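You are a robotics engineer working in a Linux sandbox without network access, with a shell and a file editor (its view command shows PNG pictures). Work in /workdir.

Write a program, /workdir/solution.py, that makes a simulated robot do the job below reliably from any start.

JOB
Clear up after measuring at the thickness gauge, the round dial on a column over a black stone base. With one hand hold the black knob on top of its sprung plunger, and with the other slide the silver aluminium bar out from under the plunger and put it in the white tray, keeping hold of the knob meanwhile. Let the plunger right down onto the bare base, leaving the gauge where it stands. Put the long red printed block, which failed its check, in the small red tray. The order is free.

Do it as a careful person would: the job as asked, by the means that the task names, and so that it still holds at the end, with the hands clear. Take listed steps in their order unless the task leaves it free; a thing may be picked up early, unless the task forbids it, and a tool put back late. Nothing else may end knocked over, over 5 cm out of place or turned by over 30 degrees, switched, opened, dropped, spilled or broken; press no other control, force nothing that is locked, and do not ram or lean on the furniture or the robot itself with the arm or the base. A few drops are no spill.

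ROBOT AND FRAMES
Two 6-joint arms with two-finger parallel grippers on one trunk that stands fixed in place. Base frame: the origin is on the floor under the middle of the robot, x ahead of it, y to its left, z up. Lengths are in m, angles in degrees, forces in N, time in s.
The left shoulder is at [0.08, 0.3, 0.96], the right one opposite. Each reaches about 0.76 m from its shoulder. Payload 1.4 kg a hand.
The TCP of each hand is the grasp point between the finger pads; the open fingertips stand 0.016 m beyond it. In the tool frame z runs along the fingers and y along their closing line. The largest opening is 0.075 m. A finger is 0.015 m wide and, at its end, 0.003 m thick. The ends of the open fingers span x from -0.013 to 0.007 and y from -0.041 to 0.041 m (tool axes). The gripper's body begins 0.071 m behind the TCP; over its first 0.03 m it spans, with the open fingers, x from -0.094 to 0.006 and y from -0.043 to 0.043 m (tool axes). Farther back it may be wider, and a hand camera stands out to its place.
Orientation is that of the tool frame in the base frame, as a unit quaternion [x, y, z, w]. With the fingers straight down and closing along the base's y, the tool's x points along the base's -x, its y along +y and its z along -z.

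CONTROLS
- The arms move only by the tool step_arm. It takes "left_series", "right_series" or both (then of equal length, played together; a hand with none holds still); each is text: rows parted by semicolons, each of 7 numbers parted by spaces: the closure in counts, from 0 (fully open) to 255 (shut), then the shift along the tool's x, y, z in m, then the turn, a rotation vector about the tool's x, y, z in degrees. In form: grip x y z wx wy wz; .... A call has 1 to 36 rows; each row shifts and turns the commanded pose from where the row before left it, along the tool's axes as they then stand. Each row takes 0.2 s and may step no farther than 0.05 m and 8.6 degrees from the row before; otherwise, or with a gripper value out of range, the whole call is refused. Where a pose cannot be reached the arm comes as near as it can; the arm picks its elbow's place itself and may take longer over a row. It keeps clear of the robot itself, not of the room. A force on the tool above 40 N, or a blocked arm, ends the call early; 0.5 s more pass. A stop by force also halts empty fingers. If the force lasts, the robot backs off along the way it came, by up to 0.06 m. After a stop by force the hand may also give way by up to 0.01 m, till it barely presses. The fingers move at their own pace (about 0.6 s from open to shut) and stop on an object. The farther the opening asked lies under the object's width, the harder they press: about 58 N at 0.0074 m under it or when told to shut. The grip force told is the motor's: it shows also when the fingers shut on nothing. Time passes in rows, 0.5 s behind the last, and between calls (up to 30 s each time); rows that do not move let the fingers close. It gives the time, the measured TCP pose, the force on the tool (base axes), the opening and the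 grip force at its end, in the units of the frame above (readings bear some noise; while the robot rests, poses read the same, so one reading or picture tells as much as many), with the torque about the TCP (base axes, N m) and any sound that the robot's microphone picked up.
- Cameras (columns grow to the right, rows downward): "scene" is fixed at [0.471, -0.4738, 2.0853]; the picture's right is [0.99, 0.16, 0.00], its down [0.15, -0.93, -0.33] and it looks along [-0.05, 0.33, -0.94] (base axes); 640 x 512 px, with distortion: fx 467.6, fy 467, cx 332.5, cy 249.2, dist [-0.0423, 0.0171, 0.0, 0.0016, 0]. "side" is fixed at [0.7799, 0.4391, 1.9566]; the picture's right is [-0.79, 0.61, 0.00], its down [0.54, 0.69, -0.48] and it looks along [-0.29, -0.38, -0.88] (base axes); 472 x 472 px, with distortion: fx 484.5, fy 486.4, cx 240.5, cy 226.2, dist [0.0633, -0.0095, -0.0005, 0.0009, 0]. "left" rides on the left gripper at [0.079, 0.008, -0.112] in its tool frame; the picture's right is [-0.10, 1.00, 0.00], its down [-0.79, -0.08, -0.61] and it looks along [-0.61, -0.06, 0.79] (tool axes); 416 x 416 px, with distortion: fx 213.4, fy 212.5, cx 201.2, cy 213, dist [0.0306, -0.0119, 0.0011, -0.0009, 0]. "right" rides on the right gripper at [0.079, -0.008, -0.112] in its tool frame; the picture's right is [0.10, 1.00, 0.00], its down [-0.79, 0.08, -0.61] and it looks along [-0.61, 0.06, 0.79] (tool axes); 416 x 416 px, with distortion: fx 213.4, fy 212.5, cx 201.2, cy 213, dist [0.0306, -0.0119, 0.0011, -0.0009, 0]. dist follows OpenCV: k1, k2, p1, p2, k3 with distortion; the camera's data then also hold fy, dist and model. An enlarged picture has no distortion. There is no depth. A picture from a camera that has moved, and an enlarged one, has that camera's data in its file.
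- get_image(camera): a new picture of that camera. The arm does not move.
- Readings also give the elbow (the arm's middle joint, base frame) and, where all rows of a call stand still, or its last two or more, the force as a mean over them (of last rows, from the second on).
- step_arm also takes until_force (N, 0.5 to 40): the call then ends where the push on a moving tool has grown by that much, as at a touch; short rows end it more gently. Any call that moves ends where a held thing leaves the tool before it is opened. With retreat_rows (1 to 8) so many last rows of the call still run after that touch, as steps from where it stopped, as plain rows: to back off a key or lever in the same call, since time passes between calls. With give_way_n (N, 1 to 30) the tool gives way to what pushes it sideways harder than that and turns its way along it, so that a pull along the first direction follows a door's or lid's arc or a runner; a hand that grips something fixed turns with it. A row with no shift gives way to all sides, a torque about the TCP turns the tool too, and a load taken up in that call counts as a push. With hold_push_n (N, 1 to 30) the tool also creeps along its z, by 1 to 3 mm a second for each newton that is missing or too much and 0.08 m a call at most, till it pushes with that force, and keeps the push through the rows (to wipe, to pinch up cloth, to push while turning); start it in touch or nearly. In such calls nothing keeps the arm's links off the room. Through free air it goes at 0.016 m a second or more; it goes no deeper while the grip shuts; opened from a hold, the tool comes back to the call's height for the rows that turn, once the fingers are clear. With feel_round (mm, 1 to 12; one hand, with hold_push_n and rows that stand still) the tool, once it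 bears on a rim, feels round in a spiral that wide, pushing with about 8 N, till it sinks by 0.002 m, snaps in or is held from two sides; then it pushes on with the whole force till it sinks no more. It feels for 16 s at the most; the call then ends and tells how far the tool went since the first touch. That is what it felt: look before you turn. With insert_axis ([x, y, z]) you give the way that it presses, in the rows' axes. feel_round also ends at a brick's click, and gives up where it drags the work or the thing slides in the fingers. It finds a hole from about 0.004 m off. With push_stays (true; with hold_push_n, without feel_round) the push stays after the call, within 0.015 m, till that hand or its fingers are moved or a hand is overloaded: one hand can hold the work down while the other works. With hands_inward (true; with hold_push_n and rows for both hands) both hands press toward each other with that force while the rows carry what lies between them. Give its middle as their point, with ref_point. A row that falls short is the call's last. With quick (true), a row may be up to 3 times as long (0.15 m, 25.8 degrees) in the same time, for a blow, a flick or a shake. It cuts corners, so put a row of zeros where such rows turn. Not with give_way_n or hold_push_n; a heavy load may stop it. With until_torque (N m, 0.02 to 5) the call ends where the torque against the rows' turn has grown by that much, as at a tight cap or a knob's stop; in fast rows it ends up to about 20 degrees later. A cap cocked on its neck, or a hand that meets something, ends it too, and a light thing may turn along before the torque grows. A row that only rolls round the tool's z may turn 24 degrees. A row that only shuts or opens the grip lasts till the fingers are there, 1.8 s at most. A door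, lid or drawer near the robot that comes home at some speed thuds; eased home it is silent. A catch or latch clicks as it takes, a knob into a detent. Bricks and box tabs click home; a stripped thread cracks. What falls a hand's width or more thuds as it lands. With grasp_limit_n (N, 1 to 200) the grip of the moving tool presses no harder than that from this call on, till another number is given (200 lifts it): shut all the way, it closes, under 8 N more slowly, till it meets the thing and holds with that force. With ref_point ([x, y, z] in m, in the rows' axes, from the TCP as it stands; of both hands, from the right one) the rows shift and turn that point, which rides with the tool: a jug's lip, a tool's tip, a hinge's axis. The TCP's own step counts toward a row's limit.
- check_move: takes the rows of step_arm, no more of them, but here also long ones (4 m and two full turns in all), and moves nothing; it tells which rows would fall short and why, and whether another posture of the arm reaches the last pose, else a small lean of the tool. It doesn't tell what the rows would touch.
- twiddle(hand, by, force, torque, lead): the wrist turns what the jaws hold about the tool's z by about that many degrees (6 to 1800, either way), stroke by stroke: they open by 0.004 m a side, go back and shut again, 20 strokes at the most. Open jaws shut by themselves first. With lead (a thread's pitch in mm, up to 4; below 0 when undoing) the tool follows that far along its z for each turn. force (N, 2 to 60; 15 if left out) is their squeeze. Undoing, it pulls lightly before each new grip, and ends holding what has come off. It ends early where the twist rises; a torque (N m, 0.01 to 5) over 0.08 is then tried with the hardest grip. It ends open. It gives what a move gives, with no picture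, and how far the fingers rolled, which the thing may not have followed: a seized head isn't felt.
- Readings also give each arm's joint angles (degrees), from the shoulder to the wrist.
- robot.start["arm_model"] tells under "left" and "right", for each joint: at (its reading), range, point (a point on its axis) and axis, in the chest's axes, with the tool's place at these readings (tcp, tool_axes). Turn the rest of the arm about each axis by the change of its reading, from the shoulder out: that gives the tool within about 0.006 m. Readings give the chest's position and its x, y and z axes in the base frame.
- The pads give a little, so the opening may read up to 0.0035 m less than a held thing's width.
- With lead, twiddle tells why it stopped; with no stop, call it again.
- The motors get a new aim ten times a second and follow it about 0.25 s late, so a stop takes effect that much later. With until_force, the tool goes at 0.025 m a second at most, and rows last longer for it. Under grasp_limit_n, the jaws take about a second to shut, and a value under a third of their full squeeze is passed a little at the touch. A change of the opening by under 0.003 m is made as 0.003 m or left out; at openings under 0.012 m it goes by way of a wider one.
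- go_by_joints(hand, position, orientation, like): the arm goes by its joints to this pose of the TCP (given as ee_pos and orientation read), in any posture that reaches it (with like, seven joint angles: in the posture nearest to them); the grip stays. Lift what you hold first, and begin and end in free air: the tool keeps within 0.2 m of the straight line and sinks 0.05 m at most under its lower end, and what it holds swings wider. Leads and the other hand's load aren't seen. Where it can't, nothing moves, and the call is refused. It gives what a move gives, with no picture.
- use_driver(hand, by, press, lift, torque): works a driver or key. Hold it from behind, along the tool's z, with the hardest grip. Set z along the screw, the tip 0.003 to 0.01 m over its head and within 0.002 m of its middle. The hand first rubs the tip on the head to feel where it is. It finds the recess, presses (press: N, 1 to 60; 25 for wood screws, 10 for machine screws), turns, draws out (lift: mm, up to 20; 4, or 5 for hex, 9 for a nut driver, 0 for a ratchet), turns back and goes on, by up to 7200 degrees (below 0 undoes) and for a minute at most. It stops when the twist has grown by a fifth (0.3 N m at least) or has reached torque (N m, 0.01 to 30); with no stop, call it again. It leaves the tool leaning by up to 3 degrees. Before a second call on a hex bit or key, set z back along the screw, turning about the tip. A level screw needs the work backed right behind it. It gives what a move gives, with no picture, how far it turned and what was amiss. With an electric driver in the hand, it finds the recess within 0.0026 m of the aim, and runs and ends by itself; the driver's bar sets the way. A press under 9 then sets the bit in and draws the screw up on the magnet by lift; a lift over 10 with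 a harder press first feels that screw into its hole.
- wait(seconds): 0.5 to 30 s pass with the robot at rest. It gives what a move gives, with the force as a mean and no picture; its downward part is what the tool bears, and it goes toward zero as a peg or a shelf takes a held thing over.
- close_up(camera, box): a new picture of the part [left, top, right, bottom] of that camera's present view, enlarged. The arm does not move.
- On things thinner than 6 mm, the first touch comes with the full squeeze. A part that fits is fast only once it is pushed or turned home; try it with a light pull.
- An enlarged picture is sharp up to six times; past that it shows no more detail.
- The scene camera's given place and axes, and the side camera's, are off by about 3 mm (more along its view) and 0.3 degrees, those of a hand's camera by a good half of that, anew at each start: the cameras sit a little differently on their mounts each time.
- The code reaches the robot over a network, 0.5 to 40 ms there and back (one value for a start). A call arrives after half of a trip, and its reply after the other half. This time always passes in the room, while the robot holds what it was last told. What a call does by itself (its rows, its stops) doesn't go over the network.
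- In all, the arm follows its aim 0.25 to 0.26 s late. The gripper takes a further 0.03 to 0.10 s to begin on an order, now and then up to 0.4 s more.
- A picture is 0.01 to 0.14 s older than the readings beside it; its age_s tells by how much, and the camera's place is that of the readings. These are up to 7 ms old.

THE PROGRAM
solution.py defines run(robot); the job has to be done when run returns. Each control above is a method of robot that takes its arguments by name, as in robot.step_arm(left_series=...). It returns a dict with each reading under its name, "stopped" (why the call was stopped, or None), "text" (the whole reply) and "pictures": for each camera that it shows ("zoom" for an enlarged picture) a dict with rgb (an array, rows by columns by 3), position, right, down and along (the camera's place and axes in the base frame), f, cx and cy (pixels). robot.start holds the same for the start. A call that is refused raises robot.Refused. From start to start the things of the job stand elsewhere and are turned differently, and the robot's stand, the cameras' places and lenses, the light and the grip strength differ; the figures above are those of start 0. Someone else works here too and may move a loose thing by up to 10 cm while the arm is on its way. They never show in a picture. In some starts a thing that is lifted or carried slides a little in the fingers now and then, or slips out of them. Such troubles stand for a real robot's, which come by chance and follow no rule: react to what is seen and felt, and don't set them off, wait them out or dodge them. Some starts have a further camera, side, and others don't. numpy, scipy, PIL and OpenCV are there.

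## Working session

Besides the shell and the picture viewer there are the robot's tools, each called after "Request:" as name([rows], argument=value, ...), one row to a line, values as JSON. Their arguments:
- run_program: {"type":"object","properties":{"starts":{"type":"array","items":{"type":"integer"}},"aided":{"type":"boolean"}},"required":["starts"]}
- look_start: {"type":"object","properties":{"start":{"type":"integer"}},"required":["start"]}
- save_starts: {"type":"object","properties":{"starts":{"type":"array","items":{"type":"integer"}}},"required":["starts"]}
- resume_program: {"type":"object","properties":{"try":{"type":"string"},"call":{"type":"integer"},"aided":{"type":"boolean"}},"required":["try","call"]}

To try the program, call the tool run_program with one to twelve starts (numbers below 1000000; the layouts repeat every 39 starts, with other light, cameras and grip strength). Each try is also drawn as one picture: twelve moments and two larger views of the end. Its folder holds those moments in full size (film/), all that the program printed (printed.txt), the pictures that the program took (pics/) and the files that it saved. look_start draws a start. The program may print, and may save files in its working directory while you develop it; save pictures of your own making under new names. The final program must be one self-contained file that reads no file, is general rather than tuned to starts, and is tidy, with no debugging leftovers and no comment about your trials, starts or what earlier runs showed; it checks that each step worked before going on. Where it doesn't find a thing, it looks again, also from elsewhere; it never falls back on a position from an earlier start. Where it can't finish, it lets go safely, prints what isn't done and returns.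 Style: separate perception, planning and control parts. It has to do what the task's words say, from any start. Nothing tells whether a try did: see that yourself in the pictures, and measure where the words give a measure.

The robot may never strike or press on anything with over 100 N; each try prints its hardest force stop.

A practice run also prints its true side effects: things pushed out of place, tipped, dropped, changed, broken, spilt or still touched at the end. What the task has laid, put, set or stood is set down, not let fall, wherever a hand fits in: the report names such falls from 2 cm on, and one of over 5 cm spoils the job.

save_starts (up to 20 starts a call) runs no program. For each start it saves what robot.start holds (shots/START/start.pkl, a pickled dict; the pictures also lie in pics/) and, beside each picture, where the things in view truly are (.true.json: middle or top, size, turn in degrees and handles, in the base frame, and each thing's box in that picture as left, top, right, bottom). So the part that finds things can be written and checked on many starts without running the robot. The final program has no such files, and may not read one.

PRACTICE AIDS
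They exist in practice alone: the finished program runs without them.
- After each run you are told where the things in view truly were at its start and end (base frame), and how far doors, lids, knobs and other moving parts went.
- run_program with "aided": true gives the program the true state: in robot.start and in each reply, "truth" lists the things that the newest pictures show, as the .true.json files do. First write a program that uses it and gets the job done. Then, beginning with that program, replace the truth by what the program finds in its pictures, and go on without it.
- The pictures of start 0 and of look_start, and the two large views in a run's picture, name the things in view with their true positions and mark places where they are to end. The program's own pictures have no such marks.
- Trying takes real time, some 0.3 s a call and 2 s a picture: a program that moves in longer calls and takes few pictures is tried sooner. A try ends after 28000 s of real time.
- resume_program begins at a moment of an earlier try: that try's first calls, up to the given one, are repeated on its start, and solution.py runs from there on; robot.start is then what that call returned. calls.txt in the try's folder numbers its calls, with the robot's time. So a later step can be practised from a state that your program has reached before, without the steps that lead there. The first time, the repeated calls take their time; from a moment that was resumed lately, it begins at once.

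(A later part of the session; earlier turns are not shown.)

```bash
cd /workdir/dev; cat src/50_control.py; cat hooks.py; cat inject.py
```

```text
# ======================================================================================
# Control: moving the arms and working the fingers
# ======================================================================================

ROWS_PER_CALL = 36
TRAVEL, CARRY, SLOW = 0.04, 0.025, 0.01                        # paces, in m a row
CREEP = 0.006                                                  # m between two readings
FRICTION_LAG = np.array([0.1, 0.55, 0.25, 0.2, 0.15, 0.15])    # degrees that a joint trails by
MOST_SAG = 3.0                                                 # degrees; bounds the push when blocked
FINE_STEPS = np.array([0.5, 0.2, 0.4, 0.6, 0.6, 0.6])          # the shoulder sticks: spare it
OFFSET_PACE = 0.8                                              # degrees a row; see Hand.paced
READING_WEIGHTS = np.diag([1 / 0.0001] * 3 + [1 / 0.07] * 3)


class Setback(Exception):
    """A step did not work out."""


class OutOfReach(Setback):
    """A thing cannot be got into its tray where that stands."""


def strictness(T, along, across, up, angle=1.5):
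    """Weights for missing a pose, from what may be missed along the hand's heading, along its
    closing line and upward (m), and in angle (degrees)."""
    axes = np.array([np.cross(T[:3, 1], Z) / along, T[:3, 1] / across, Z / up])
    return np.block([[axes, np.zeros((3, 3))], [np.zeros((3, 3)), np.eye(3) / angle]])


class Hand:
    """One arm with its gripper. Poses are true ones, as far as the calibration knows them."""

    def __init__(self, rig, side):
        self.rig, self.side = rig, side
        self.nominal = Arm(side)
        self.read()
        self.first_pose = self.read_pose
        self.calibration = Calibration(side, self.joints)
        self.closure, self.load = 0, None                      # load: a thing, in the tool frame
        self.restart()

    def read(self):
        readings = self.rig.readings
        rotation = Rotation.from_quat(readings[self.side + "_orientation"]).as_matrix()
        self.read_pose = pose(rotation, readings[self.side + "_ee_pos"])
        rounded = np.delete(readings[self.side + "_joint angles"], 2)
        self.joints = self.nominal.nudged(rounded, self.read_pose, READING_WEIGHTS, np.full(6, 0.1))
        self.opening = readings[self.side + "_grip_width"]

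    def restart(self):
        """Takes the place where the arm stands for the one that it was told."""
        self.aim, self.order, self.sag, self.way = self.read_pose, self.joints, np.zeros(6), np.zeros(6)

    @property
    def arm(self):
        return self.calibration.arm

    @property
    def pose(self):
        return self.arm.tool(self.joints)

    @property
    def held(self):
        return self.load.at(self.pose @ self.load.pose)

    def shape(self):
        """Spheres round the hand and its load, in the tool frame."""
        spheres = hand_spheres(self.opening)
        return np.vstack([spheres, as_spheres(self.load.edges(Z, 0.008)[0])]) if self.load else spheres

    def spheres(self):
        return self.arm.spheres(self.joints, self.shape())

    def send(self, aims, **options):
        rows = []
        for aim in aims:
            step, self.aim = inverse(self.aim) @ aim, aim
            spin = np.degrees(Rotation.from_matrix(step[:3, :3]).as_rotvec())
            rows.append("%d %.5f %.5f %.5f %.3f %.3f %.3f" % (self.closure, *step[:3, 3], *spin))
        for first in range(0, len(rows), ROWS_PER_CALL):
            series = {self.side + "_series": ";".join(rows[first:first + ROWS_PER_CALL])}
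            stopped = self.rig.step(**series, **options)
            if stopped:
                self.restart()
                raise Setback(f"the {self.side} arm was stopped: {stopped}")

    def paced(self, postures):
        """Puts in further postures where the offsets between links and motors change quickly, as
        they do near a stretched elbow: they follow slowly, and till then the tool is astray."""
        postures = [self.joints, *postures]
        changes = np.abs(np.diff([self.arm.link_angles(q) - q for q in postures], axis=0)).max(1)
        return np.vstack([np.linspace(a, b, int(change / OFFSET_PACE) + 2)[1:]
                          for a, b, change in zip(postures, postures[1:], changes)])

    def follow(self, postures):
        """Goes through postures. Each joint is told to go farther than it is meant to, by its
        friction and by what it has been seen to sag."""
        orders, last = [], self.joints
        for q in self.paced(postures):
            turning = np.abs(q - last) > 0.1
            self.way, last = np.where(turning, np.sign(q - last), self.way), np.where(turning, q, last)
            orders.append(np.clip(q + self.sag + FRICTION_LAG * self.way, JOINT_LOW, JOINT_HIGH))
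        orders, self.order = [(self.order + orders[0]) / 2] + orders, orders[-1]
        self.send([self.nominal.tool(order) for order in orders])
        seen = self.order - self.joints - FRICTION_LAG * self.way
        self.sag = np.clip(self.sag + 0.7 * (seen - self.sag), -MOST_SAG, MOST_SAG)

    def move(self, path, pace):
        if path is None:
            raise Setback(f"the {self.side} arm has no free way")
        self.follow(eased(self.arm, path, pace))

    def glide(self, goal, pace=SLOW):
        self.move(straight_path(self.arm, self.joints, goal), pace)

    def miss(self, goal, weights):
        return np.abs(weights @ np.concatenate(difference(self.pose, goal))).max()

    def settle(self, goal, weights, tries=8):
        """Corrects the pose in small steps until it is within the weights of the goal."""
        for _ in range(tries):
            if self.miss(goal, weights) <= 1:
                break
            self.follow([self.arm.nudged(self.joints, goal, weights, FINE_STEPS)])

    def creep(self, goal, weights, tries=4):
        """Goes straight to a goal in short steps, each of which makes up for the last one's miss."""
        distance, angle = apart(self.pose, goal)
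        path = straight_path(self.arm, self.joints, goal, round(max(distance / CREEP, angle / 3, 1)))
        if path is None:
            raise Setback(f"the {self.side} arm does not reach that far")
        for last, q in zip(path, path[1:]):
            self.follow([self.arm.nudged(self.joints + q - last, self.arm.tool(q), weights, FINE_STEPS)])
        self.settle(goal, weights, tries)

    def relax(self, sag):
        """Stops pushing on what blocks the arm, given the sag that it had while it was free."""
        self.sag = sag
        self.follow([self.joints])

    def open(self, opening=OPEN):
        self.closure, self.load = int(round(255 * (1 - min(opening / OPEN, 1)))), None
        self.send([self.aim] * 2)

    def shut(self, force):
        self.closure = 255
        self.send([self.aim] * 3, grasp_limit_n=force)

    def grips(self, width, slack=0.004):
        return self.closure == 255 and -0.005 < self.opening - width < slack


class Rig:
    """The robot with its latest readings."""

    def __init__(self, robot):
        self.robot, self.readings = robot, robot.start
        self.hands = {side: Hand(self, side) for side in ("left", "right")}

    def other(self, hand):
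        return self.hands["left" if hand.side == "right" else "right"]

    def note(self, readings):
        self.readings = readings
        for hand in self.hands.values():
            hand.read()

    def wait(self, seconds):
        self.note(self.robot.wait(seconds=seconds))

    def step(self, **arguments):
        """Calls step_arm; gives why it was stopped, if it was."""
        try:
            self.note(self.robot.step_arm(**arguments))
        except self.robot.Refused as refusal:
            return str(refusal)
        return self.readings["stopped"]




# ---------------- dev hooks
import pickle,time,traceback
np.set_printoptions(precision=4,suppress=True,linewidth=200)
_L={'follow':[],'fits':[],'pic':None,'n':0,'rig':None,'truth':None}
_F=open('log.txt','w');_print=print
def print(*a,**k):
    k.pop('file',None);_print(*a,file=_F,**k);_F.flush()
def _wrap(cls,name,after=None,before=None):
    old=getattr(cls,name)
    def new(self,*a,**k):
        if before: before(self,*a,**k)
        r=old(self,*a,**k)
        if after: after(self,r,*a,**k)
        return r
    setattr(cls,name,new)
def _t(): return '%6.1f'%_L['rig'].readings['t']
def _nm(a): return ','.join(getattr(x,'name',getattr(x,'side','')) for x in a if hasattr(x,'name') or hasattr(x,'side'))
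class _Px:
    def __init__(s,r): s._r=r
    def __getattr__(s,n): return getattr(s._r,n)
    def close_up(s,**k):
        r=s._r.close_up(**k);t=r.get('truth')
        if isinstance(t,dict): t=t.get('things',t)
        _L['truth']=t;_L['cam']=k['camera'];return r
def _rig(self,r,robot): _L['rig']=self;self.robot=_Px(robot)
_wrap(Rig,'__init__',_rig)
def _step(self,r,**k):
    ex=[f'{a}: {b}' for a,b in self.readings.items() if a=='stopped' and b or 'reach' in a or 'sound' in a or 'hear' in a]
    if r or ex: print(_t(),'  !!',r,ex)
_wrap(Rig,'step',_step)
def _fol(self,r,post):
    _L['follow'].append((self.side,_L['rig'].readings['t'],np.array(post),self.joints,self.way,self.sag.copy(),self.order,self.closure,_L['rig'].readings[self.side+'_contact_force']))
_wrap(Hand,'follow',_fol)
def _set0(self,*a,**k): _L['n']=len(_L['follow']);_L['m']=difference(self.pose,a[0])[0]
def _set(self,r,goal,w,*a,**k):
    if len(_L['follow'])>_L['n']: print(_t(),'   settle',self.side[0],len(_L['follow'])-_L['n'],np.round(1000*_L['m'],1),'->',np.round(1000*difference(self.pose,goal)[0],1),'%.1f'%self.miss(goal,w))
_wrap(Hand,'settle',_set,_set0)
def _cr0(self,goal,*a,**k): _L['c']=(len(_L['follow']),self.pose[:3,3],goal)
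def _cr(self,r,goal,*a,**k):
    n,p,g=_L['c'];d=g[:3,3]-p;d/=np.linalg.norm(d)+1e-9;P=np.array([self.arm.tool(f[3])[:3,3]-p for f in _L['follow'][n:]]);off=P-np.outer(P@d,d)
    print(_t(),'   creep',self.side[0],len(P),'len %.0f'%(1000*np.linalg.norm(g[:3,3]-p)),'off',np.round(1000*np.linalg.norm(off,axis=1),1),'F',_L['rig'].readings[self.side+'_contact_force'])
_wrap(Hand,'creep',_cr,_cr0)
def _grip(self,r,*a): print(_t(),'   grip',self.side[0],a,'%.1f'%(1000*self.opening),_L['rig'].readings[self.side+'_grip_force'])
_wrap(Hand,'shut',_grip)
def _op(self,r,*a): print(_t(),'   open',self.side[0],['%.1f'%(1e3*x) for x in a],'%.1f'%(1000*self.opening),_L['rig'].readings[self.side+'_grip_force'])
_wrap(Hand,'open',_op)
def _sol(self,r,*a):
    if _L.get('mute'): return
    p=self.picture;_L['last']=r
    uv=r.linearised(r.amounts,4)[0]
    im=p.rgb[:,:,::-1].copy();im[p.covered>0]=(im[p.covered>0]*0.8+np.array([50,20,0])).astype(np.uint8)
    for u,v in uv: cv2.circle(im,(int(u*16),int(v*16)),10,(0,255,0),-1,cv2.LINE_AA,4)
    for h in _L['rig'].hands.values():
        if h.load and _L['cam']==h.side:
            for u,v in Fit(p,[h.held],[],r.things).linearised(np.zeros(0),4)[0]: cv2.circle(im,(int(u*16),int(v*16)),10,(0,200,255),-1,cv2.LINE_AA,4)
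    k=len(_L['fits']);cv2.putText(im,f'{k} {_t()} {r.things[0].name} {r.support[0]:.2f}',(4,16),0,0.55,(255,0,255),2)
    cv2.imwrite(f'fit{k:03d}.jpg',im)
    _L['fits'].append(dict(t=_L['rig'].readings['t'],rgb=cv2.imencode('.png',p.rgb)[1],cov=cv2.imencode('.png',p.covered)[1],eye=p.eye,axes=p.axes,f=p.f,centre=p.centre,start=[(t.name,t.pose) for t in self.start],end=[(t.name,t.pose) for t in r.things],fr=[(g.members,g.pivot,g.twists) for g in self.freedoms],bl=[(t.name,t.pose) for t in self.blockers],support=r.support,seen=r.seen,truth=_L['truth'],cam=_L['cam'],hands={n:(h.pose,h.read_pose,h.joints,h.opening) for n,h in _L['rig'].hands.items()}))
_wrap(Fit,'solved',_sol)
_lik=likeliest
def likeliest(*a):
    _L['mute']=True;r=_lik(*a);_L['mute']=False;_L.setdefault('lik',[]).append(r);return r
_fi=fit_resting
def fit_resting(*a):
    _L['fi']=_fi(*a);return _L['fi']
def _ml0(self,hand,p): _L['h0']=hand.held;_L['lik']=[]
def _ml(self,r,hand,p):
    a,b=_L['h0'],hand.held;T=hand.pose;ax=np.array([np.cross(T[:3,1],Z),T[:3,1],Z])
    print(_t(),'   load',' '.join('%.2f/%d'%(F.support[0],F.seen[0]) for F in _L['lik']),np.round(1000*ax@(b.middle-a.middle),1),'%.1f'%apart(a.pose,b.pose)[1])
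_wrap(Eyes,'measure_load',_ml,_ml0)
def _li(self,r,hand,kind,tray,*a):
    F=_L['fi']
    if F is None: return print(_t(),'  round none')
    _sol(F,F);print(_t(),f'  round#{len(_L["fits"])-1}',tray,r,'%.2f/%d'%(F.support[0],F.seen[0]),np.round(F.things[0].middle,3),'tilt %.0f'%np.degrees(np.arccos(min(F.things[0].pose[2,2],1))))
_wrap(Eyes,'look_round',_li)
def _lk0(self,hand,*a,**k): _L['p0']=hand.pose
def _lk(self,r,hand,*kinds,**k):
    F=_L['last'];sh,sp=difference(_L['p0'],hand.pose)
    print(_t(),f'  look#{len(_L["fits"])-1}',hand.side[0],_nm(kinds),len(r),np.round(F.support,2),F.seen,'corr',np.round(sh*1000,1),np.round(sp,1),'own',np.round(F.amounts[:-6],1))
_wrap(Eyes,'look',_lk,_lk0)
def _ex(self,r,cam,g): print(_t(),f'  examine#{len(_L["fits"])-1}',cam,g.name,'%.2f'%r[1],np.round(r[0][0].middle,3),'%.0f'%yaw_of(r[0][0].pose),np.round(_L['last'].support,2))
_wrap(Eyes,'examine',_ex)
def _mm(self,r,hand): print(_t(),'  mount',hand.side,'%.2f'%_L['last'].score,None if hand.calibration.mount is None else np.round(1000*hand.calibration.mount[:3,3],1))
_wrap(Eyes,'measure_mount',_mm)
for _n in [n for n in vars(Worker) if not n.startswith('_') and n not in('space','travel','look','check_load','run','fallen','check_knob','plunger_rest','withdraw','choose_end')]:
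    _wrap(Worker,_n,None,(lambda n:lambda self,*a,**k:print(_t(),n,self.hand.side[0],_nm(a)))(_n))
_rp=Job.report
def _rep(self,what,sb):
    if sb: _print('NOT DONE',what,sb)
    return _rp(self,what,sb)
Job.report=_rep
def _wf(name,show):
    old=globals()[name]
    def new(*a,**k):
        r=old(*a,**k)
        if r is not None and (type(r) is not tuple or r[0] is not None): print(_t(),'   plan',name,show(r))
        return r
    globals()[name]=new
_g=lambda g:'w%.0f o%.0f hp%s x%.0f'%(g.width*1e3,g.opening*1e3,np.round(heading_and_pitch(g.tool)),1e3*apply(g.tool,PAD)[0])
_wf('choose_grasp',_g);_wf('end_grasp',lambda r:_g(r[0])+' c%.1f'%r[1])
_si=Setback.__init__
def _sb(self,*a): print(_t(),'SETBACK',*a);_print(_t(),str(a[0])[:90]);Exception.__init__(self,*a)
Setback.__init__=_sb
_run=run
def run(robot):
    t=time.time()
    try: _run(robot)
    except Exception as e: traceback.print_exc(file=_F);_print('CRASH',repr(e))
    finally:
        pickle.dump({k:_L[k] for k in('follow','fits')},open('log.pkl','wb'));print('real %.0f s, cpu %.0f'%(time.time()-t,time.process_time()))


# ---------------- dev fault injection
_inj={}
_mv=Hand.move
def _move(self,path,pace):
    if not _inj:
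        rng=np.random.default_rng(int(_L['rig'].robot.start['pictures']['scene']['rgb'][::50,::50].sum()))
        _inj.update(block=(1,rng.uniform(0.55,1.0)),bar=(0,rng.uniform(0,1)) if rng.random()<0.45 else (1,rng.uniform(0.1,1.0)));print('inject',_inj)
    if self.load and _inj.get(self.load.name) and path is not None:
        name=self.load.name;k,share=_inj[name];_inj[name]=(k-1,share) if k else None
        if k==0:
            P=eased(self.arm,path,pace);self.follow(P[:max(1,int(share*len(P)))])
            load=self.load;self.open(self.opening+0.02);self.load,self.closure=load,255;raise Setback('injected drop of '+name)
    _mv(self,path,pace)
Hand.move=_move
```

```bash
cd /workdir; ls runs/022_start808 | head; cat runs/022_start808/calls.txt | cut -c1-150 | head -120; cat dev/zm.py
```

```text
calls.txt
film
film.png
pics
printed.txt
solution.py
1 2.3 s step_arm
2 4.4 s step_arm
3 5.3 s step_arm
4 5.3 s close_up
5 8.0 s close_up
6 8.6 s close_up
7 10.2 s close_up
8 10.6 s close_up
9 11.8 s close_up
10 12.2 s close_up
11 14.6 s close_up
12 15.0 s close_up
13 15.4 s close_up
14 15.8 s close_up
15 16.2 s close_up
16 18.6 s step_arm
17 20.8 s step_arm
18 20.8 s close_up
19 20.9 s close_up
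20 21.1 s close_up
21 23.4 s step_arm
22 24.9 s step_arm
23 24.9 s close_up
24 27.6 s wait
25 27.6 s close_up
26 28.8 s step_arm
27 29.7 s step_arm
28 30.6 s step_arm
29 31.5 s step_arm
30 32.4 s step_arm
31 33.3 s step_arm
32 33.3 s close_up
33 36.0 s wait
34 36.0 s close_up
35 38.3 s step_arm
36 39.2 s step_arm
37 41.2 s step_arm
38 42.1 s close_up
39 58.9 s close_up
40 73.2 s step_arm
41 73.2 s close_up
42 73.7 s close_up
43 74.0 s close_up
44 74.4 s close_up
45 76.7 s step_arm
46 78.8 s step_arm
47 78.8 s close_up
48 81.5 s wait
49 81.6 s close_up
50 82.7 s step_arm
51 84.7 s step_arm
52 85.7 s close_up
53 102.7 s close_up
54 116.5 s step_arm
55 116.5 s close_up
56 117.0 s close_up
57 117.4 s close_up
58 117.8 s close_up
59 120.4 s step_arm
60 122.5 s step_arm
61 122.6 s close_up
62 125.3 s wait
63 125.3 s close_up
64 126.5 s step_arm
65 128.5 s step_arm
66 129.5 s close_up
67 148.3 s close_up
68 163.5 s step_arm
69 163.5 s close_up
70 164.0 s close_up
71 164.3 s close_up
72 164.7 s close_up
73 167.2 s step_arm
74 169.4 s step_arm
75 169.4 s close_up
76 172.2 s wait
77 172.2 s close_up
78 173.3 s step_arm
79 175.3 s step_arm
80 176.2 s close_up
81 194.5 s close_up
82 209.5 s step_arm
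83 209.5 s close_up
84 209.9 s close_up
85 210.3 s close_up
86 210.7 s close_up
87 213.2 s step_arm
88 215.3 s step_arm
89 215.3 s close_up
90 215.6 s close_up
91 216.0 s close_up
92 218.2 s step_arm
93 219.7 s step_arm
94 219.7 s close_up
95 220.8 s step_arm
96 221.7 s step_arm
97 221.8 s close_up
98 222.9 s step_arm
99 222.9 s close_up
100 224.0 s step_arm
101 224.9 s step_arm
102 225.8 s step_arm
103 226.8 s step_arm
104 228.1 s step_arm
105 230.0 s step_arm
106 233.5 s step_arm
107 233.5 s close_up
108 234.9 s step_arm
109 235.8 s step_arm
110 235.9 s close_up
111 237.1 s step_arm
112 238.1 s step_arm
113 239.0 s step_arm
114 239.9 s step_arm
115 240.8 s step_arm
116 241.7 s step_arm
117 242.6 s step_arm
118 243.8 s step_arm
119 243.8 s close_up
120 244.9 s close_up
import glob,cv2,numpy as np,os,sys
d=sorted(glob.glob('/workdir/runs/'+sys.argv[1]+'*'))[-1];a,b=map(float,sys.argv[2:4]);S=int(sys.argv[4]) if len(sys.argv)>4 else 170;C=1400//S
z=sorted(glob.glob(d+'/pics/*zoom.png'));ts=[float(c[1]) for c in map(str.split,open(d+'/calls.txt')) if c[3]=='close_up']
ims=[]
for f,t in zip(z,ts):
    if a<t<b:
        im=cv2.resize(cv2.imread(f),(S,S),interpolation=cv2.INTER_AREA);cv2.putText(im,'%.0f'%t,(3,16),0,0.55,(255,0,255),2);ims.append(im)
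while len(ims)%C: ims.append(np.zeros_like(ims[0]))
cv2.imwrite('/workdir/view/a.png',np.vstack([np.hstack(ims[i:i+C]) for i in range(0,len(ims),C)]))
```

```bash
cd /workdir; ls runs/023_start808 | head -5; head -60 runs/023_start808/log.txt | cut -c1-200; echo; grep -n "" runs/023_start794/log.txt | sed -n 20,75p | cut -c1-200
```

```text
calls.txt
film
film.png
fit000.jpg
fit001.jpg
   4.4 locate r gauge
   4.4 park r 
   5.3   examine#0 scene gauge 0.70 [ 0.521 -0.02   0.975] -0 [0.7  0.69 0.74]
   5.3   examine#1 scene red tray 0.76 [ 0.601 -0.419  0.873] 84 [0.76]
   5.3   examine#3 scene block 0.76 [ 0.54  -0.224  0.872] -77 [0.31]
   5.3   examine#4 scene white tray 0.85 [0.571 0.305 0.88 ] -8 [0.85]
   5.3 put r block,red tray
   5.3 trace r block
   5.3 locate r block
   5.3   examine#6 scene block 0.77 [ 0.54  -0.224  0.872] -77 [0.28]
   5.3   examine#8 side block 0.74 [ 0.547 -0.223  0.872] -77 [0.34]
   5.3 pick r block,red tray
   5.3 locate r red tray
   5.3   examine#9 scene red tray 0.76 [ 0.601 -0.419  0.873] 84 [0.76]
   5.3   examine#10 side red tray 0.85 [ 0.609 -0.419  0.873] 84 [0.85]
   5.3    plan choose_grasp w70 o75 hp[90. 55.] x0
  17.9    open r [] 75.0 0.1
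  17.9 view r block
  20.1   mount right 0.84 [ 0.2 -0.1 -0.3]
  20.1   look#12 r block 1 [0.74] [231] corr [-9.1 -2.8 -3.8] [ 0.9  1.9 -1. ] own [1.1 0.3 0.4]
  20.1   examine#13 side red tray 0.83 [ 0.609 -0.419  0.873] 84 [0.83]
  20.1    plan choose_grasp w70 o75 hp[90. 55.] x0
  20.1 reach_down r block
  22.8    open r ['75.0'] 75.0 0.1
  24.3   look#14 r block 1 [0.93] [278] corr [-0.4  0.   0.2] [ 0.5 -0.3 -0.4] own [0.2 0.1 0.3]
  24.3 align r block
  26.4    settle r 2 [ 0.9 -0.8 -5.4] -> [ 1.3 -0.3 -1.9] 0.9
  26.4   look#15 r block 1 [0.92] [298] corr [ 0.4 -0.  -0. ] [ 0.1 -0.1  0.1] own [-0.1  0.  -0. ]
  26.4 descend r 
  27.5    creep r 1 len 6 off [0.5] F [-0.3, 0.1, 2.4]
  28.4    creep r 1 len 8 off [0.4] F [0.3, -1.2, 1.6]
  29.4    creep r 1 len 6 off [0.3] F [0.3, -0.7, 1.8]
  30.4    creep r 1 len 7 off [0.6] F [-4.7, -0.6, 0.8]
  30.4 take r block
  31.7    grip r (40,) 69.1 39.5
  31.7 depart r 
  33.6 lay r red tray
  33.6 carry_over r red tray
  36.7    load 0.85/188 [-0.   0.2  0.2] 0.6
  36.7   look#16 r red tray 1 [0.68] [330] corr [-3.7  3.  -0.9] [ 0.3  1.3 -0.1] own [ 0.1 -0.4  0.3]
  36.7 align r red tray
  39.0    creep r 2 len 9 off [0.8 1.2] F [8.1, -0.8, 2.7]
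  39.0    load 0.95/198 [ 0.3  0.2 -0.3] 0.0
  39.0   look#17 r red tray 1 [0.7] [322] corr [-0.2 -0.2 -0.2] [-0.  -0.6 -0.1] own [ 0.2 -0.   0. ]
  39.0 descend r 
  40.2    creep r 1 len 7 off [1.3] F [-7.1, 2.5, -2.3]
  41.2    creep r 1 len 5 off [1.3] F [-3.4, 0.7, -0.5]
  43.0    settle r 1 [-0.5 -0.3 -3.1] -> [1.  0.7 0.3] 0.7
  43.0    creep r 2 len 6 off [0.2 1.1] F [-5.4, 1.3, 0.7]
  43.0 let_go r 
  43.9    open r ['73.0'] 73.2 0.2
  43.9 rise_from r red tray
  45.8    creep r 2 len 12 off [1.1 0.2] F [-1.0, 0.9, -2.1]
  45.8 depart r 
  46.9   look#18 r red tray 1 [0.84] [362] corr [ 0.  -0.5 -0.2] [ 0.  -0.1 -0. ] own [0.2 0.6 0. ]
  46.9   round#19 0.021 True 0.83/79 [ 0.602 -0.419  0.876] tilt 0
  46.9 stand_down l 
  46.9 stand_down r 
  46.9    plan end_grasp w20 o40 hp[ 0. 28.] x-48 c1.2
  46.9    plan end_grasp w20 o40 hp[180.  40.] x48 c0.9

20:  20.5   look#12 r block 1 [0.95] [232] corr [-0.7 -1.  -2.3] [-0.9  1.6  0.2] own [ 0.1 -0.  -0. ]
21:  20.5   examine#13 scene red tray 0.64 [ 0.564 -0.47   0.873] -13 [0.64]
22:  20.5   examine#14 side red tray 0.66 [ 0.561 -0.47   0.873] -13 [0.66]
23:  20.5    plan choose_grasp w40 o66 hp[ 0. 50.] x-19
24:  20.5 reach_down r block
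25:  23.9    open r ['66.0'] 66.0 0.2
26:  25.3   look#15 r block 1 [0.91] [290] corr [-0.2  1.5 -0.3] [-0.1  0.2  0.2] own [-0.1 -0.3 -0.1]
27:  25.3 align r block
28:  28.4    settle r 3 [ 0.4 -1.6 -3.4] -> [-0.6 -0.6 -2.2] 1.0
29:  28.4   look#16 r block 1 [0.91] [309] corr [-0.   0.7  0. ] [0.  0.  0.1] own [-0.  -0.2 -0. ]
30:  28.4 descend r 
31:  29.7    creep r 1 len 6 off [0.8] F [0.0, 0.2, 2.8]
32:  30.6    creep r 1 len 7 off [0.7] F [-3.6, 0.7, 2.6]
33:  31.6    creep r 1 len 5 off [0.3] F [1.9, 1.0, 1.7]
34:  32.5    creep r 1 len 6 off [0.2] F [1.0, 1.5, 3.0]
35:  32.5 take r block
36:  34.9    grip r (40,) 39.2 35.4
37:  34.9 depart r 
38:  37.3 lay r red tray
39:  37.3 carry_over r red tray
40:  40.8    load 0.35/112 0.87/153 [ -6.1  -0.7 -15.8] 3.1
41:  40.8   look#17 r red tray 1 [0.51] [313] corr [ 6.4 22.4 -0.1] [ 1.7 -0.8  3.7] own [-0.6 -2.7 -3.4]
42:  40.8 align r red tray
43:  46.6    creep r 5 len 31 off [1.6 1.5 3.1 3.4 2.2] F [7.2, -3.2, 0.4]
44:  46.6    load 0.94/168 [-0.3  0.   0.4] 0.2
45:  46.6   look#18 r red tray 1 [0.51] [346] corr [ 0.7  0.4 -2.2] [-0.2  0.2  1. ] own [-0.1  0.  -0.6]
46:  49.9    settle r 3 [-0.  -0.2  3.9] -> [-0.2  0.6  0.3] 0.5
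47:  49.9    load 0.95/176 [-0.5 -0.1 -0.2] 0.2
48:  49.9   look#19 r red tray 1 [0.63] [366] corr [0.5 0.1 0. ] [-0.1 -0.   0.8] own [-0.2  0.  -1.5]
49:  54.1    settle r 4 [-0.4  0.6  0.4] -> [ 0.3  0.  -0.1] 0.8
50:  54.1    load 0.95/174 [ 0.   0.  -0.1] 0.1
51:  54.1   look#20 r red tray 1 [0.64] [363] corr [-0.2  0.2 -0.3] [-0.1  0.1  0.1] own [ 0.  -0.1 -0.2]
52:  54.1 descend r 
53:  55.4    creep r 1 len 9 off [0.3] F [5.4, -2.0, 1.2]
54:  56.4    creep r 1 len 7 off [1.1] F [-7.2, 2.8, -2.0]
55:  58.3    settle r 1 [-1.   0.  -3.5] -> [-0.3  0.3 -2.5] 0.8
56:  58.3    creep r 2 len 5 off [2.8 1.9] F [1.1, -0.5, 0.8]
57:  59.2    creep r 1 len 8 off [2.2] F [-3.9, 1.8, -1.0]
58:  60.2    creep r 1 len 6 off [1.8] F [-3.9, 1.4, 0.3]
59:  60.2 let_go r 
60:  61.3    open r ['43.0'] 42.7 0.1
61:  61.3 rise_from r red tray
62:  63.3    creep r 2 len 12 off [2.6 0.4] F [-0.9, 1.0, -2.5]
63:  63.3 depart r 
64:  64.9   look#21 r red tray 1 [0.69] [489] corr [-0.5  0.3  0.9] [-0.5 -0.2  0.2] own [ 1.  -0.7 -1.2]
65:  64.9   round#22 0.021 True 0.76/164 [ 0.564 -0.479  0.877] tilt 2
66:  64.9 stand_down l 
67:  64.9 stand_down r 
68:  64.9    plan end_grasp w20 o40 hp[ 0. 28.] x-48 c1.2
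69:  64.9    plan end_grasp w20 o40 hp[180.  40.] x48 c0.9
70:  64.9 locate l white tray
71:  64.9   examine#23 scene white tray 0.83 [0.527 0.325 0.88 ] 15 [0.83]
72:  64.9   examine#24 side white tray 0.73 [0.525 0.318 0.88 ] 15 [0.73]
73:  64.9 locate r gauge
74:  64.9   examine#25 scene gauge 0.72 [ 0.533 -0.018  0.975] 0 [0.72 0.66 0.74]
75:  64.9   examine#26 side gauge 0.72 [ 0.53  -0.021  0.975] 0 [0.72 0.86 0.7 ]
```

```bash
cd /workdir/dev; cat src/20_picture.py
```

```text
# ======================================================================================
# Perception: pictures, and fitting the shapes to the edges in them
# ======================================================================================

FAINT = 0.012                      # slope of log brightness per pixel that half counts as an edge
BY_CHANCE = 0.45                   # share of a thing's edges that a wrong fit may find borne out


def sample(image, uv):
    """Bilinear values of an image at a two-dimensional array of pixel positions."""
    return cv2.remap(image, uv.astype(np.float32), None, cv2.INTER_LINEAR)


class Picture:
    """An undistorted picture with its camera."""

    def __init__(self, data):
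        self.rgb = np.asarray(data["rgb"])
        self.eye = np.array(data["position"], float)
        self.axes = np.array([data["right"], data["down"], data["along"]], float)
        self.f = data["f"]
        self.centre = np.array([data["cx"], data["cy"]]) - 0.5
        self.size = np.array(self.rgb.shape[1::-1])
        self.covered = np.zeros(self.rgb.shape[:2], np.uint8)
        self._slopes, self._fields = None, {}

    def move(self, T):
        self.eye, self.axes = apply(T, self.eye), self.axes @ T[:3, :3].T

    def depth(self, points):
        return (points - self.eye) @ self.axes[2]

    def project(self, points):
        own = (points - self.eye) @ self.axes.T
        return self.centre + self.f * own[..., :2] / np.maximum(own[..., 2:], 0.01)

    def on_level(self, uv, z):
        """The points at height z that show at these pixels."""
        uv = np.asarray(uv, float)
        rays = (uv - self.centre) / self.f @ self.axes[:2] + self.axes[2]
        return self.eye + rays * (z - self.eye[2]) / rays[..., 2:]

    def fill(self, mask, points, value=1):
        """Paints the convex hull of some points."""
        hull = cv2.convexHull(np.round(self.project(points)).astype(np.int32))
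        cv2.fillConvexPoly(mask, hull, value)

    def shows(self, points, border=3):
        """Which points lie in the picture and are not covered by the robot."""
        uv = np.round(self.project(points)).astype(int)
        inside = (uv >= border).all(1) & (uv < self.size - border).all(1) & (self.depth(points) > 0.02)
        uv = np.clip(uv, 0, self.size - 1)
        return inside & (self.covered[uv[:, 1], uv[:, 0]] == 0)

    @property
    def slopes(self):
        """Slopes of each colour's log brightness along the columns and along the rows."""
        if self._slopes is None:
            level = cv2.GaussianBlur(np.log(self.rgb.astype(np.float32) + 25), (0, 0), 0.8)
            self._slopes = [cv2.Sobel(level, -1, 1 - k, k, scale=0.125) for k in (0, 1)]
        return self._slopes

    def edge_field(self, blur):
        """Thinned edges as blurred vectors of doubled angle; plain texture averages out in it."""
        if not self._fields:
            gx, gy = self.slopes
            doubled = np.dstack([(gx * gx - gy * gy).mean(2), (2 * gx * gy).mean(2)])
            doubled = cv2.GaussianBlur(doubled, (0, 0), 0.7)
            power = np.linalg.norm(doubled, axis=2) + 1e-12
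            angle = np.arctan2(doubled[..., 1], doubled[..., 0]) / 2
            grid = np.dstack(np.meshgrid(*map(np.arange, self.size)))
            across = np.dstack([np.cos(angle), np.sin(angle)])
            crest = (power >= sample(power, grid + across)) & (power >= sample(power, grid - across))
            self._fields[0] = doubled * (crest / (power + FAINT ** 2))[..., None]
        if blur not in self._fields:
            self._fields[blur] = cv2.GaussianBlur(self._fields[0], (0, 0), blur) * np.float32(2.5 * blur)
        return self._fields[blur]

    def edges_across(self, uv, normals, reach):
        """Offsets and strengths (0 to 1) of the edges that cross short lines along the normals."""
        offsets = np.arange(-reach, reach + 0.1, 0.5)
        tangents = normals[:, ::-1] * (1, -1)
        line = uv[:, None] + offsets[:, None] * normals[:, None]
        gx, gy = (sum(sample(g, line + k * tangents[:, None]) for k in (-1.5, 0, 1.5)) / 3 for g in self.slopes)
        nx, ny = normals[:, 0, None, None], normals[:, 1, None, None]
        across = np.sqrt(((gx * nx + gy * ny) ** 2).mean(2))
        lengthwise = np.sqrt(((gx * ny - gy * nx) ** 2).mean(2))
        before, here, after = across[:, :-2], across[:, 1:-1], across[:, 2:]
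        power = np.maximum(here - 1.5 * lengthwise[:, 1:-1], 0) ** 2
        strength = power / (power + FAINT ** 2) * ((here >= before) & (here > after))
        fine = 0.25 * (after - before) / np.maximum(2 * here - before - after, 1e-9)
        return offsets[1:-1] + np.clip(fine, -0.25, 0.25), strength


class Freedoms:
    """Ways in which some of the fitted things may move together. Each row of twists is a
    shift (m) and a rotation vector (degrees) about the pivot, as large as is to be expected."""

    def __init__(self, members, pivot, twists):
        self.members, self.pivot, self.twists = list(members), np.asarray(pivot), np.atleast_2d(twists)

    def motion(self, amounts):
        twist = amounts @ self.twists
        rotation = turn(twist[3:], 1)
        return pose(rotation, self.pivot - rotation @ self.pivot + twist[:3])

    def velocities(self, points):
        return self.twists[:, :3] + np.cross(np.radians(self.twists[:, 3:]), (points - self.pivot)[:, None])


def sliding(members, pivot, spread, spread_yaw):
    """The freedoms of things that lie on a level surface."""
    return Freedoms(members, pivot, np.diag([spread, spread, 0, 0, 0, spread_yaw])[[0, 1, 5]])


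def floating(members, pivot, spread, spread_turn):
    return Freedoms(members, pivot, np.diag([spread] * 3 + [spread_turn] * 3))


class Fit:
    """Moves things within their freedoms until their edges lie on those of a picture.
    Afterwards .things holds them as found, .seen how many points of each one's edges are in
    view, and .support which share of these the picture bears out."""

    def __init__(self, picture, things, freedoms, blockers=()):
        self.picture, self.start, self.freedoms, self.blockers = picture, things, freedoms, list(blockers)
        ends = np.cumsum([0] + [len(group.twists) for group in freedoms])
        self.slices = [slice(a, b) for a, b in zip(ends, ends[1:])]
        self.amounts, self.certainty = np.zeros(ends[-1]), np.eye(ends[-1])
        self.things, self.score = things, 0.0
        self.support, self.seen = np.zeros(len(things)), np.zeros(len(things), int)

    def placed(self, amounts):
        poses = [thing.pose for thing in self.start]
        for group, part in zip(self.freedoms, self.slices):
            motion = group.motion(amounts[part])
            for k in group.members:
                poses[k] = motion @ poses[k]
        return [thing.at(T) for thing, T in zip(self.start, poses)]

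    def linearised(self, amounts, spacing):
        """Visible edge points: pixel, normal, owner, and the pixel's change with each amount."""
        picture, things = self.picture, self.placed(amounts)
        parts = [thing.edges(picture.eye, spacing * max(picture.depth(thing.middle), 0.08) / picture.f)
                 for thing in things]
        points, directions = (np.vstack(column) for column in zip(*parts))
        owner = np.repeat(np.arange(len(things)), [len(part[0]) for part in parts])
        uv = picture.project(points)
        tangents = (picture.project(points + 1e-4 * directions) - uv) * (picture.depth(points) / picture.f)[:, None]
        length = np.linalg.norm(tangents, axis=1)
        keep = picture.shows(points) & (np.diff(np.cumsum(np.minimum(length / 0.5e-4, 1)) // 1, prepend=0) > 0)
        for thing in things + self.blockers:
            keep[keep] = ~thing.hides(picture.eye, points[keep])
        points, uv, owner = points[keep], uv[keep], owner[keep]
        normals = (tangents[keep] / length[keep, None])[:, ::-1] * (1, -1)
        change = np.zeros((len(uv), 2, len(amounts)))
        for group, part in zip(self.freedoms, self.slices):
            own = np.isin(owner, group.members)
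            nudged = picture.project(points[own, None] + 0.01 * group.velocities(points[own]))
            change[own, :, part] = (nudged - uv[own, None]).transpose(0, 2, 1) / 0.01
        return uv, normals, owner, change

    def guesses(self, count):
        """The best few amounts from a random search that narrows over ever sharper edges."""
        uv, normals, _, change = self.linearised(self.amounts, 7)
        if len(uv) < 10:
            return []
        random = np.random.default_rng(0)
        pick = random.permutation(len(uv))[:220]
        uv, normals, change = uv[pick], normals[pick], change[pick]
        doubled = np.stack([normals[:, 0] ** 2 - normals[:, 1] ** 2, 2 * normals[:, 0] * normals[:, 1]], 1)
        across = np.einsum("ni,nik->nk", normals, change)
        stiffness, ways = np.linalg.eigh(across.T @ across / len(uv))
        pixels = np.sqrt(np.maximum(stiffness, 1e-9))
        flat = change.reshape(-1, len(self.amounts)).T.astype(np.float32)

        def rate(amounts, blur):
            at = uv.astype(np.float32) + (amounts.astype(np.float32) @ flat).reshape(len(amounts), -1, 2)
            value = np.einsum("mni,ni->m", sample(self.picture.edge_field(blur), at), doubled) / len(uv)
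            return value - 0.004 * (amounts ** 2).sum(1)

        def best(amounts, blur, most):
            order = amounts[np.argsort(-rate(amounts, blur))[:1500]]
            kept = []
            while len(order) and len(kept) < most:
                kept.append(order[0])
                order = order[np.linalg.norm((order - order[0]) @ ways * pixels, axis=1) > blur]
            return np.array(kept)

        blurs = [blur for blur in (8, 5, 3, 2, 1.5) if blur <= max(pixels.max() / 2, 2)]
        kept = best(1.3 * random.standard_normal((8000, len(self.amounts))), blurs[0], 80)
        for blur, most in zip(np.repeat(blurs, 2), itertools.chain((60, 40, 30), itertools.repeat(20))):
            steps = random.standard_normal((4000, len(self.amounts))) * np.minimum(0.6 * blur / pixels, 0.6)
            kept = best(np.vstack([kept, kept[np.arange(4000) % len(kept)] + steps @ ways.T]), blur, most)
        return kept[:count]

    def refined(self, amounts, widths):
        """A copy whose edges are drawn onto the picture's, counting those within a narrowing width."""
        result = Fit(self.picture, self.start, self.freedoms, self.blockers)
        for width in widths:
            uv, normals, owner, change = self.linearised(amounts, 4)
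            if len(uv) < 10:
                return result
            offsets, strength = self.picture.edges_across(uv, normals, np.ceil(3 * width + 1))
            across = np.einsum("ni,nik->nk", normals, change)
            step = np.zeros(len(amounts))
            for _ in range(4):
                near = strength * np.exp(-0.5 * ((offsets - (across @ step)[:, None]) / width) ** 2)
                total = near.sum(1)
                aim = (near * offsets).sum(1) / (total + 1e-9)
                weighted = across.T * (total / (total + 0.25)) * 0.1 / width ** 2
                certainty = weighted @ across + np.eye(len(step))
                step = np.linalg.solve(certainty, weighted @ aim - amounts)
            amounts = amounts + step
        found = near.max(1)
        result.amounts, result.certainty, result.things = amounts, certainty, self.placed(amounts)
        result.seen = np.bincount(owner, minlength=len(self.start))
        result.support = np.bincount(owner, found, len(self.start)) / np.maximum(result.seen, 1)
        result.score = found.sum() / (len(found) + 10) - 0.003 * amounts @ amounts - result.clash
        return result

    def solved(self, tries=5):
        results = [self.refined(guess, (3, 2, 1.3)) for guess in [self.amounts, *self.guesses(tries)]]
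        return self.refined(max(results, key=lambda result: result.score).amounts, (1.3, 1.0, 1.0))

    @property
    def clash(self):
        """What is taken off the support because things would pass through the walls of trays."""
        return max(overlap(self.things, self.blockers) - 0.001, 0) / 0.015

    @property
    def evidence(self):
        """By how many edge points the first thing is borne out beyond what chance gives."""
        return (self.support[0] - self.clash - BY_CHANCE) * self.seen[0]


def likeliest(picture, guesses, freedom, blockers):
    """The best of the fits of one thing that start from several guesses."""
    return max((Fit(picture, [guess], [freedom], blockers).solved(3) for guess in guesses),
               key=lambda fit: fit.evidence)
```

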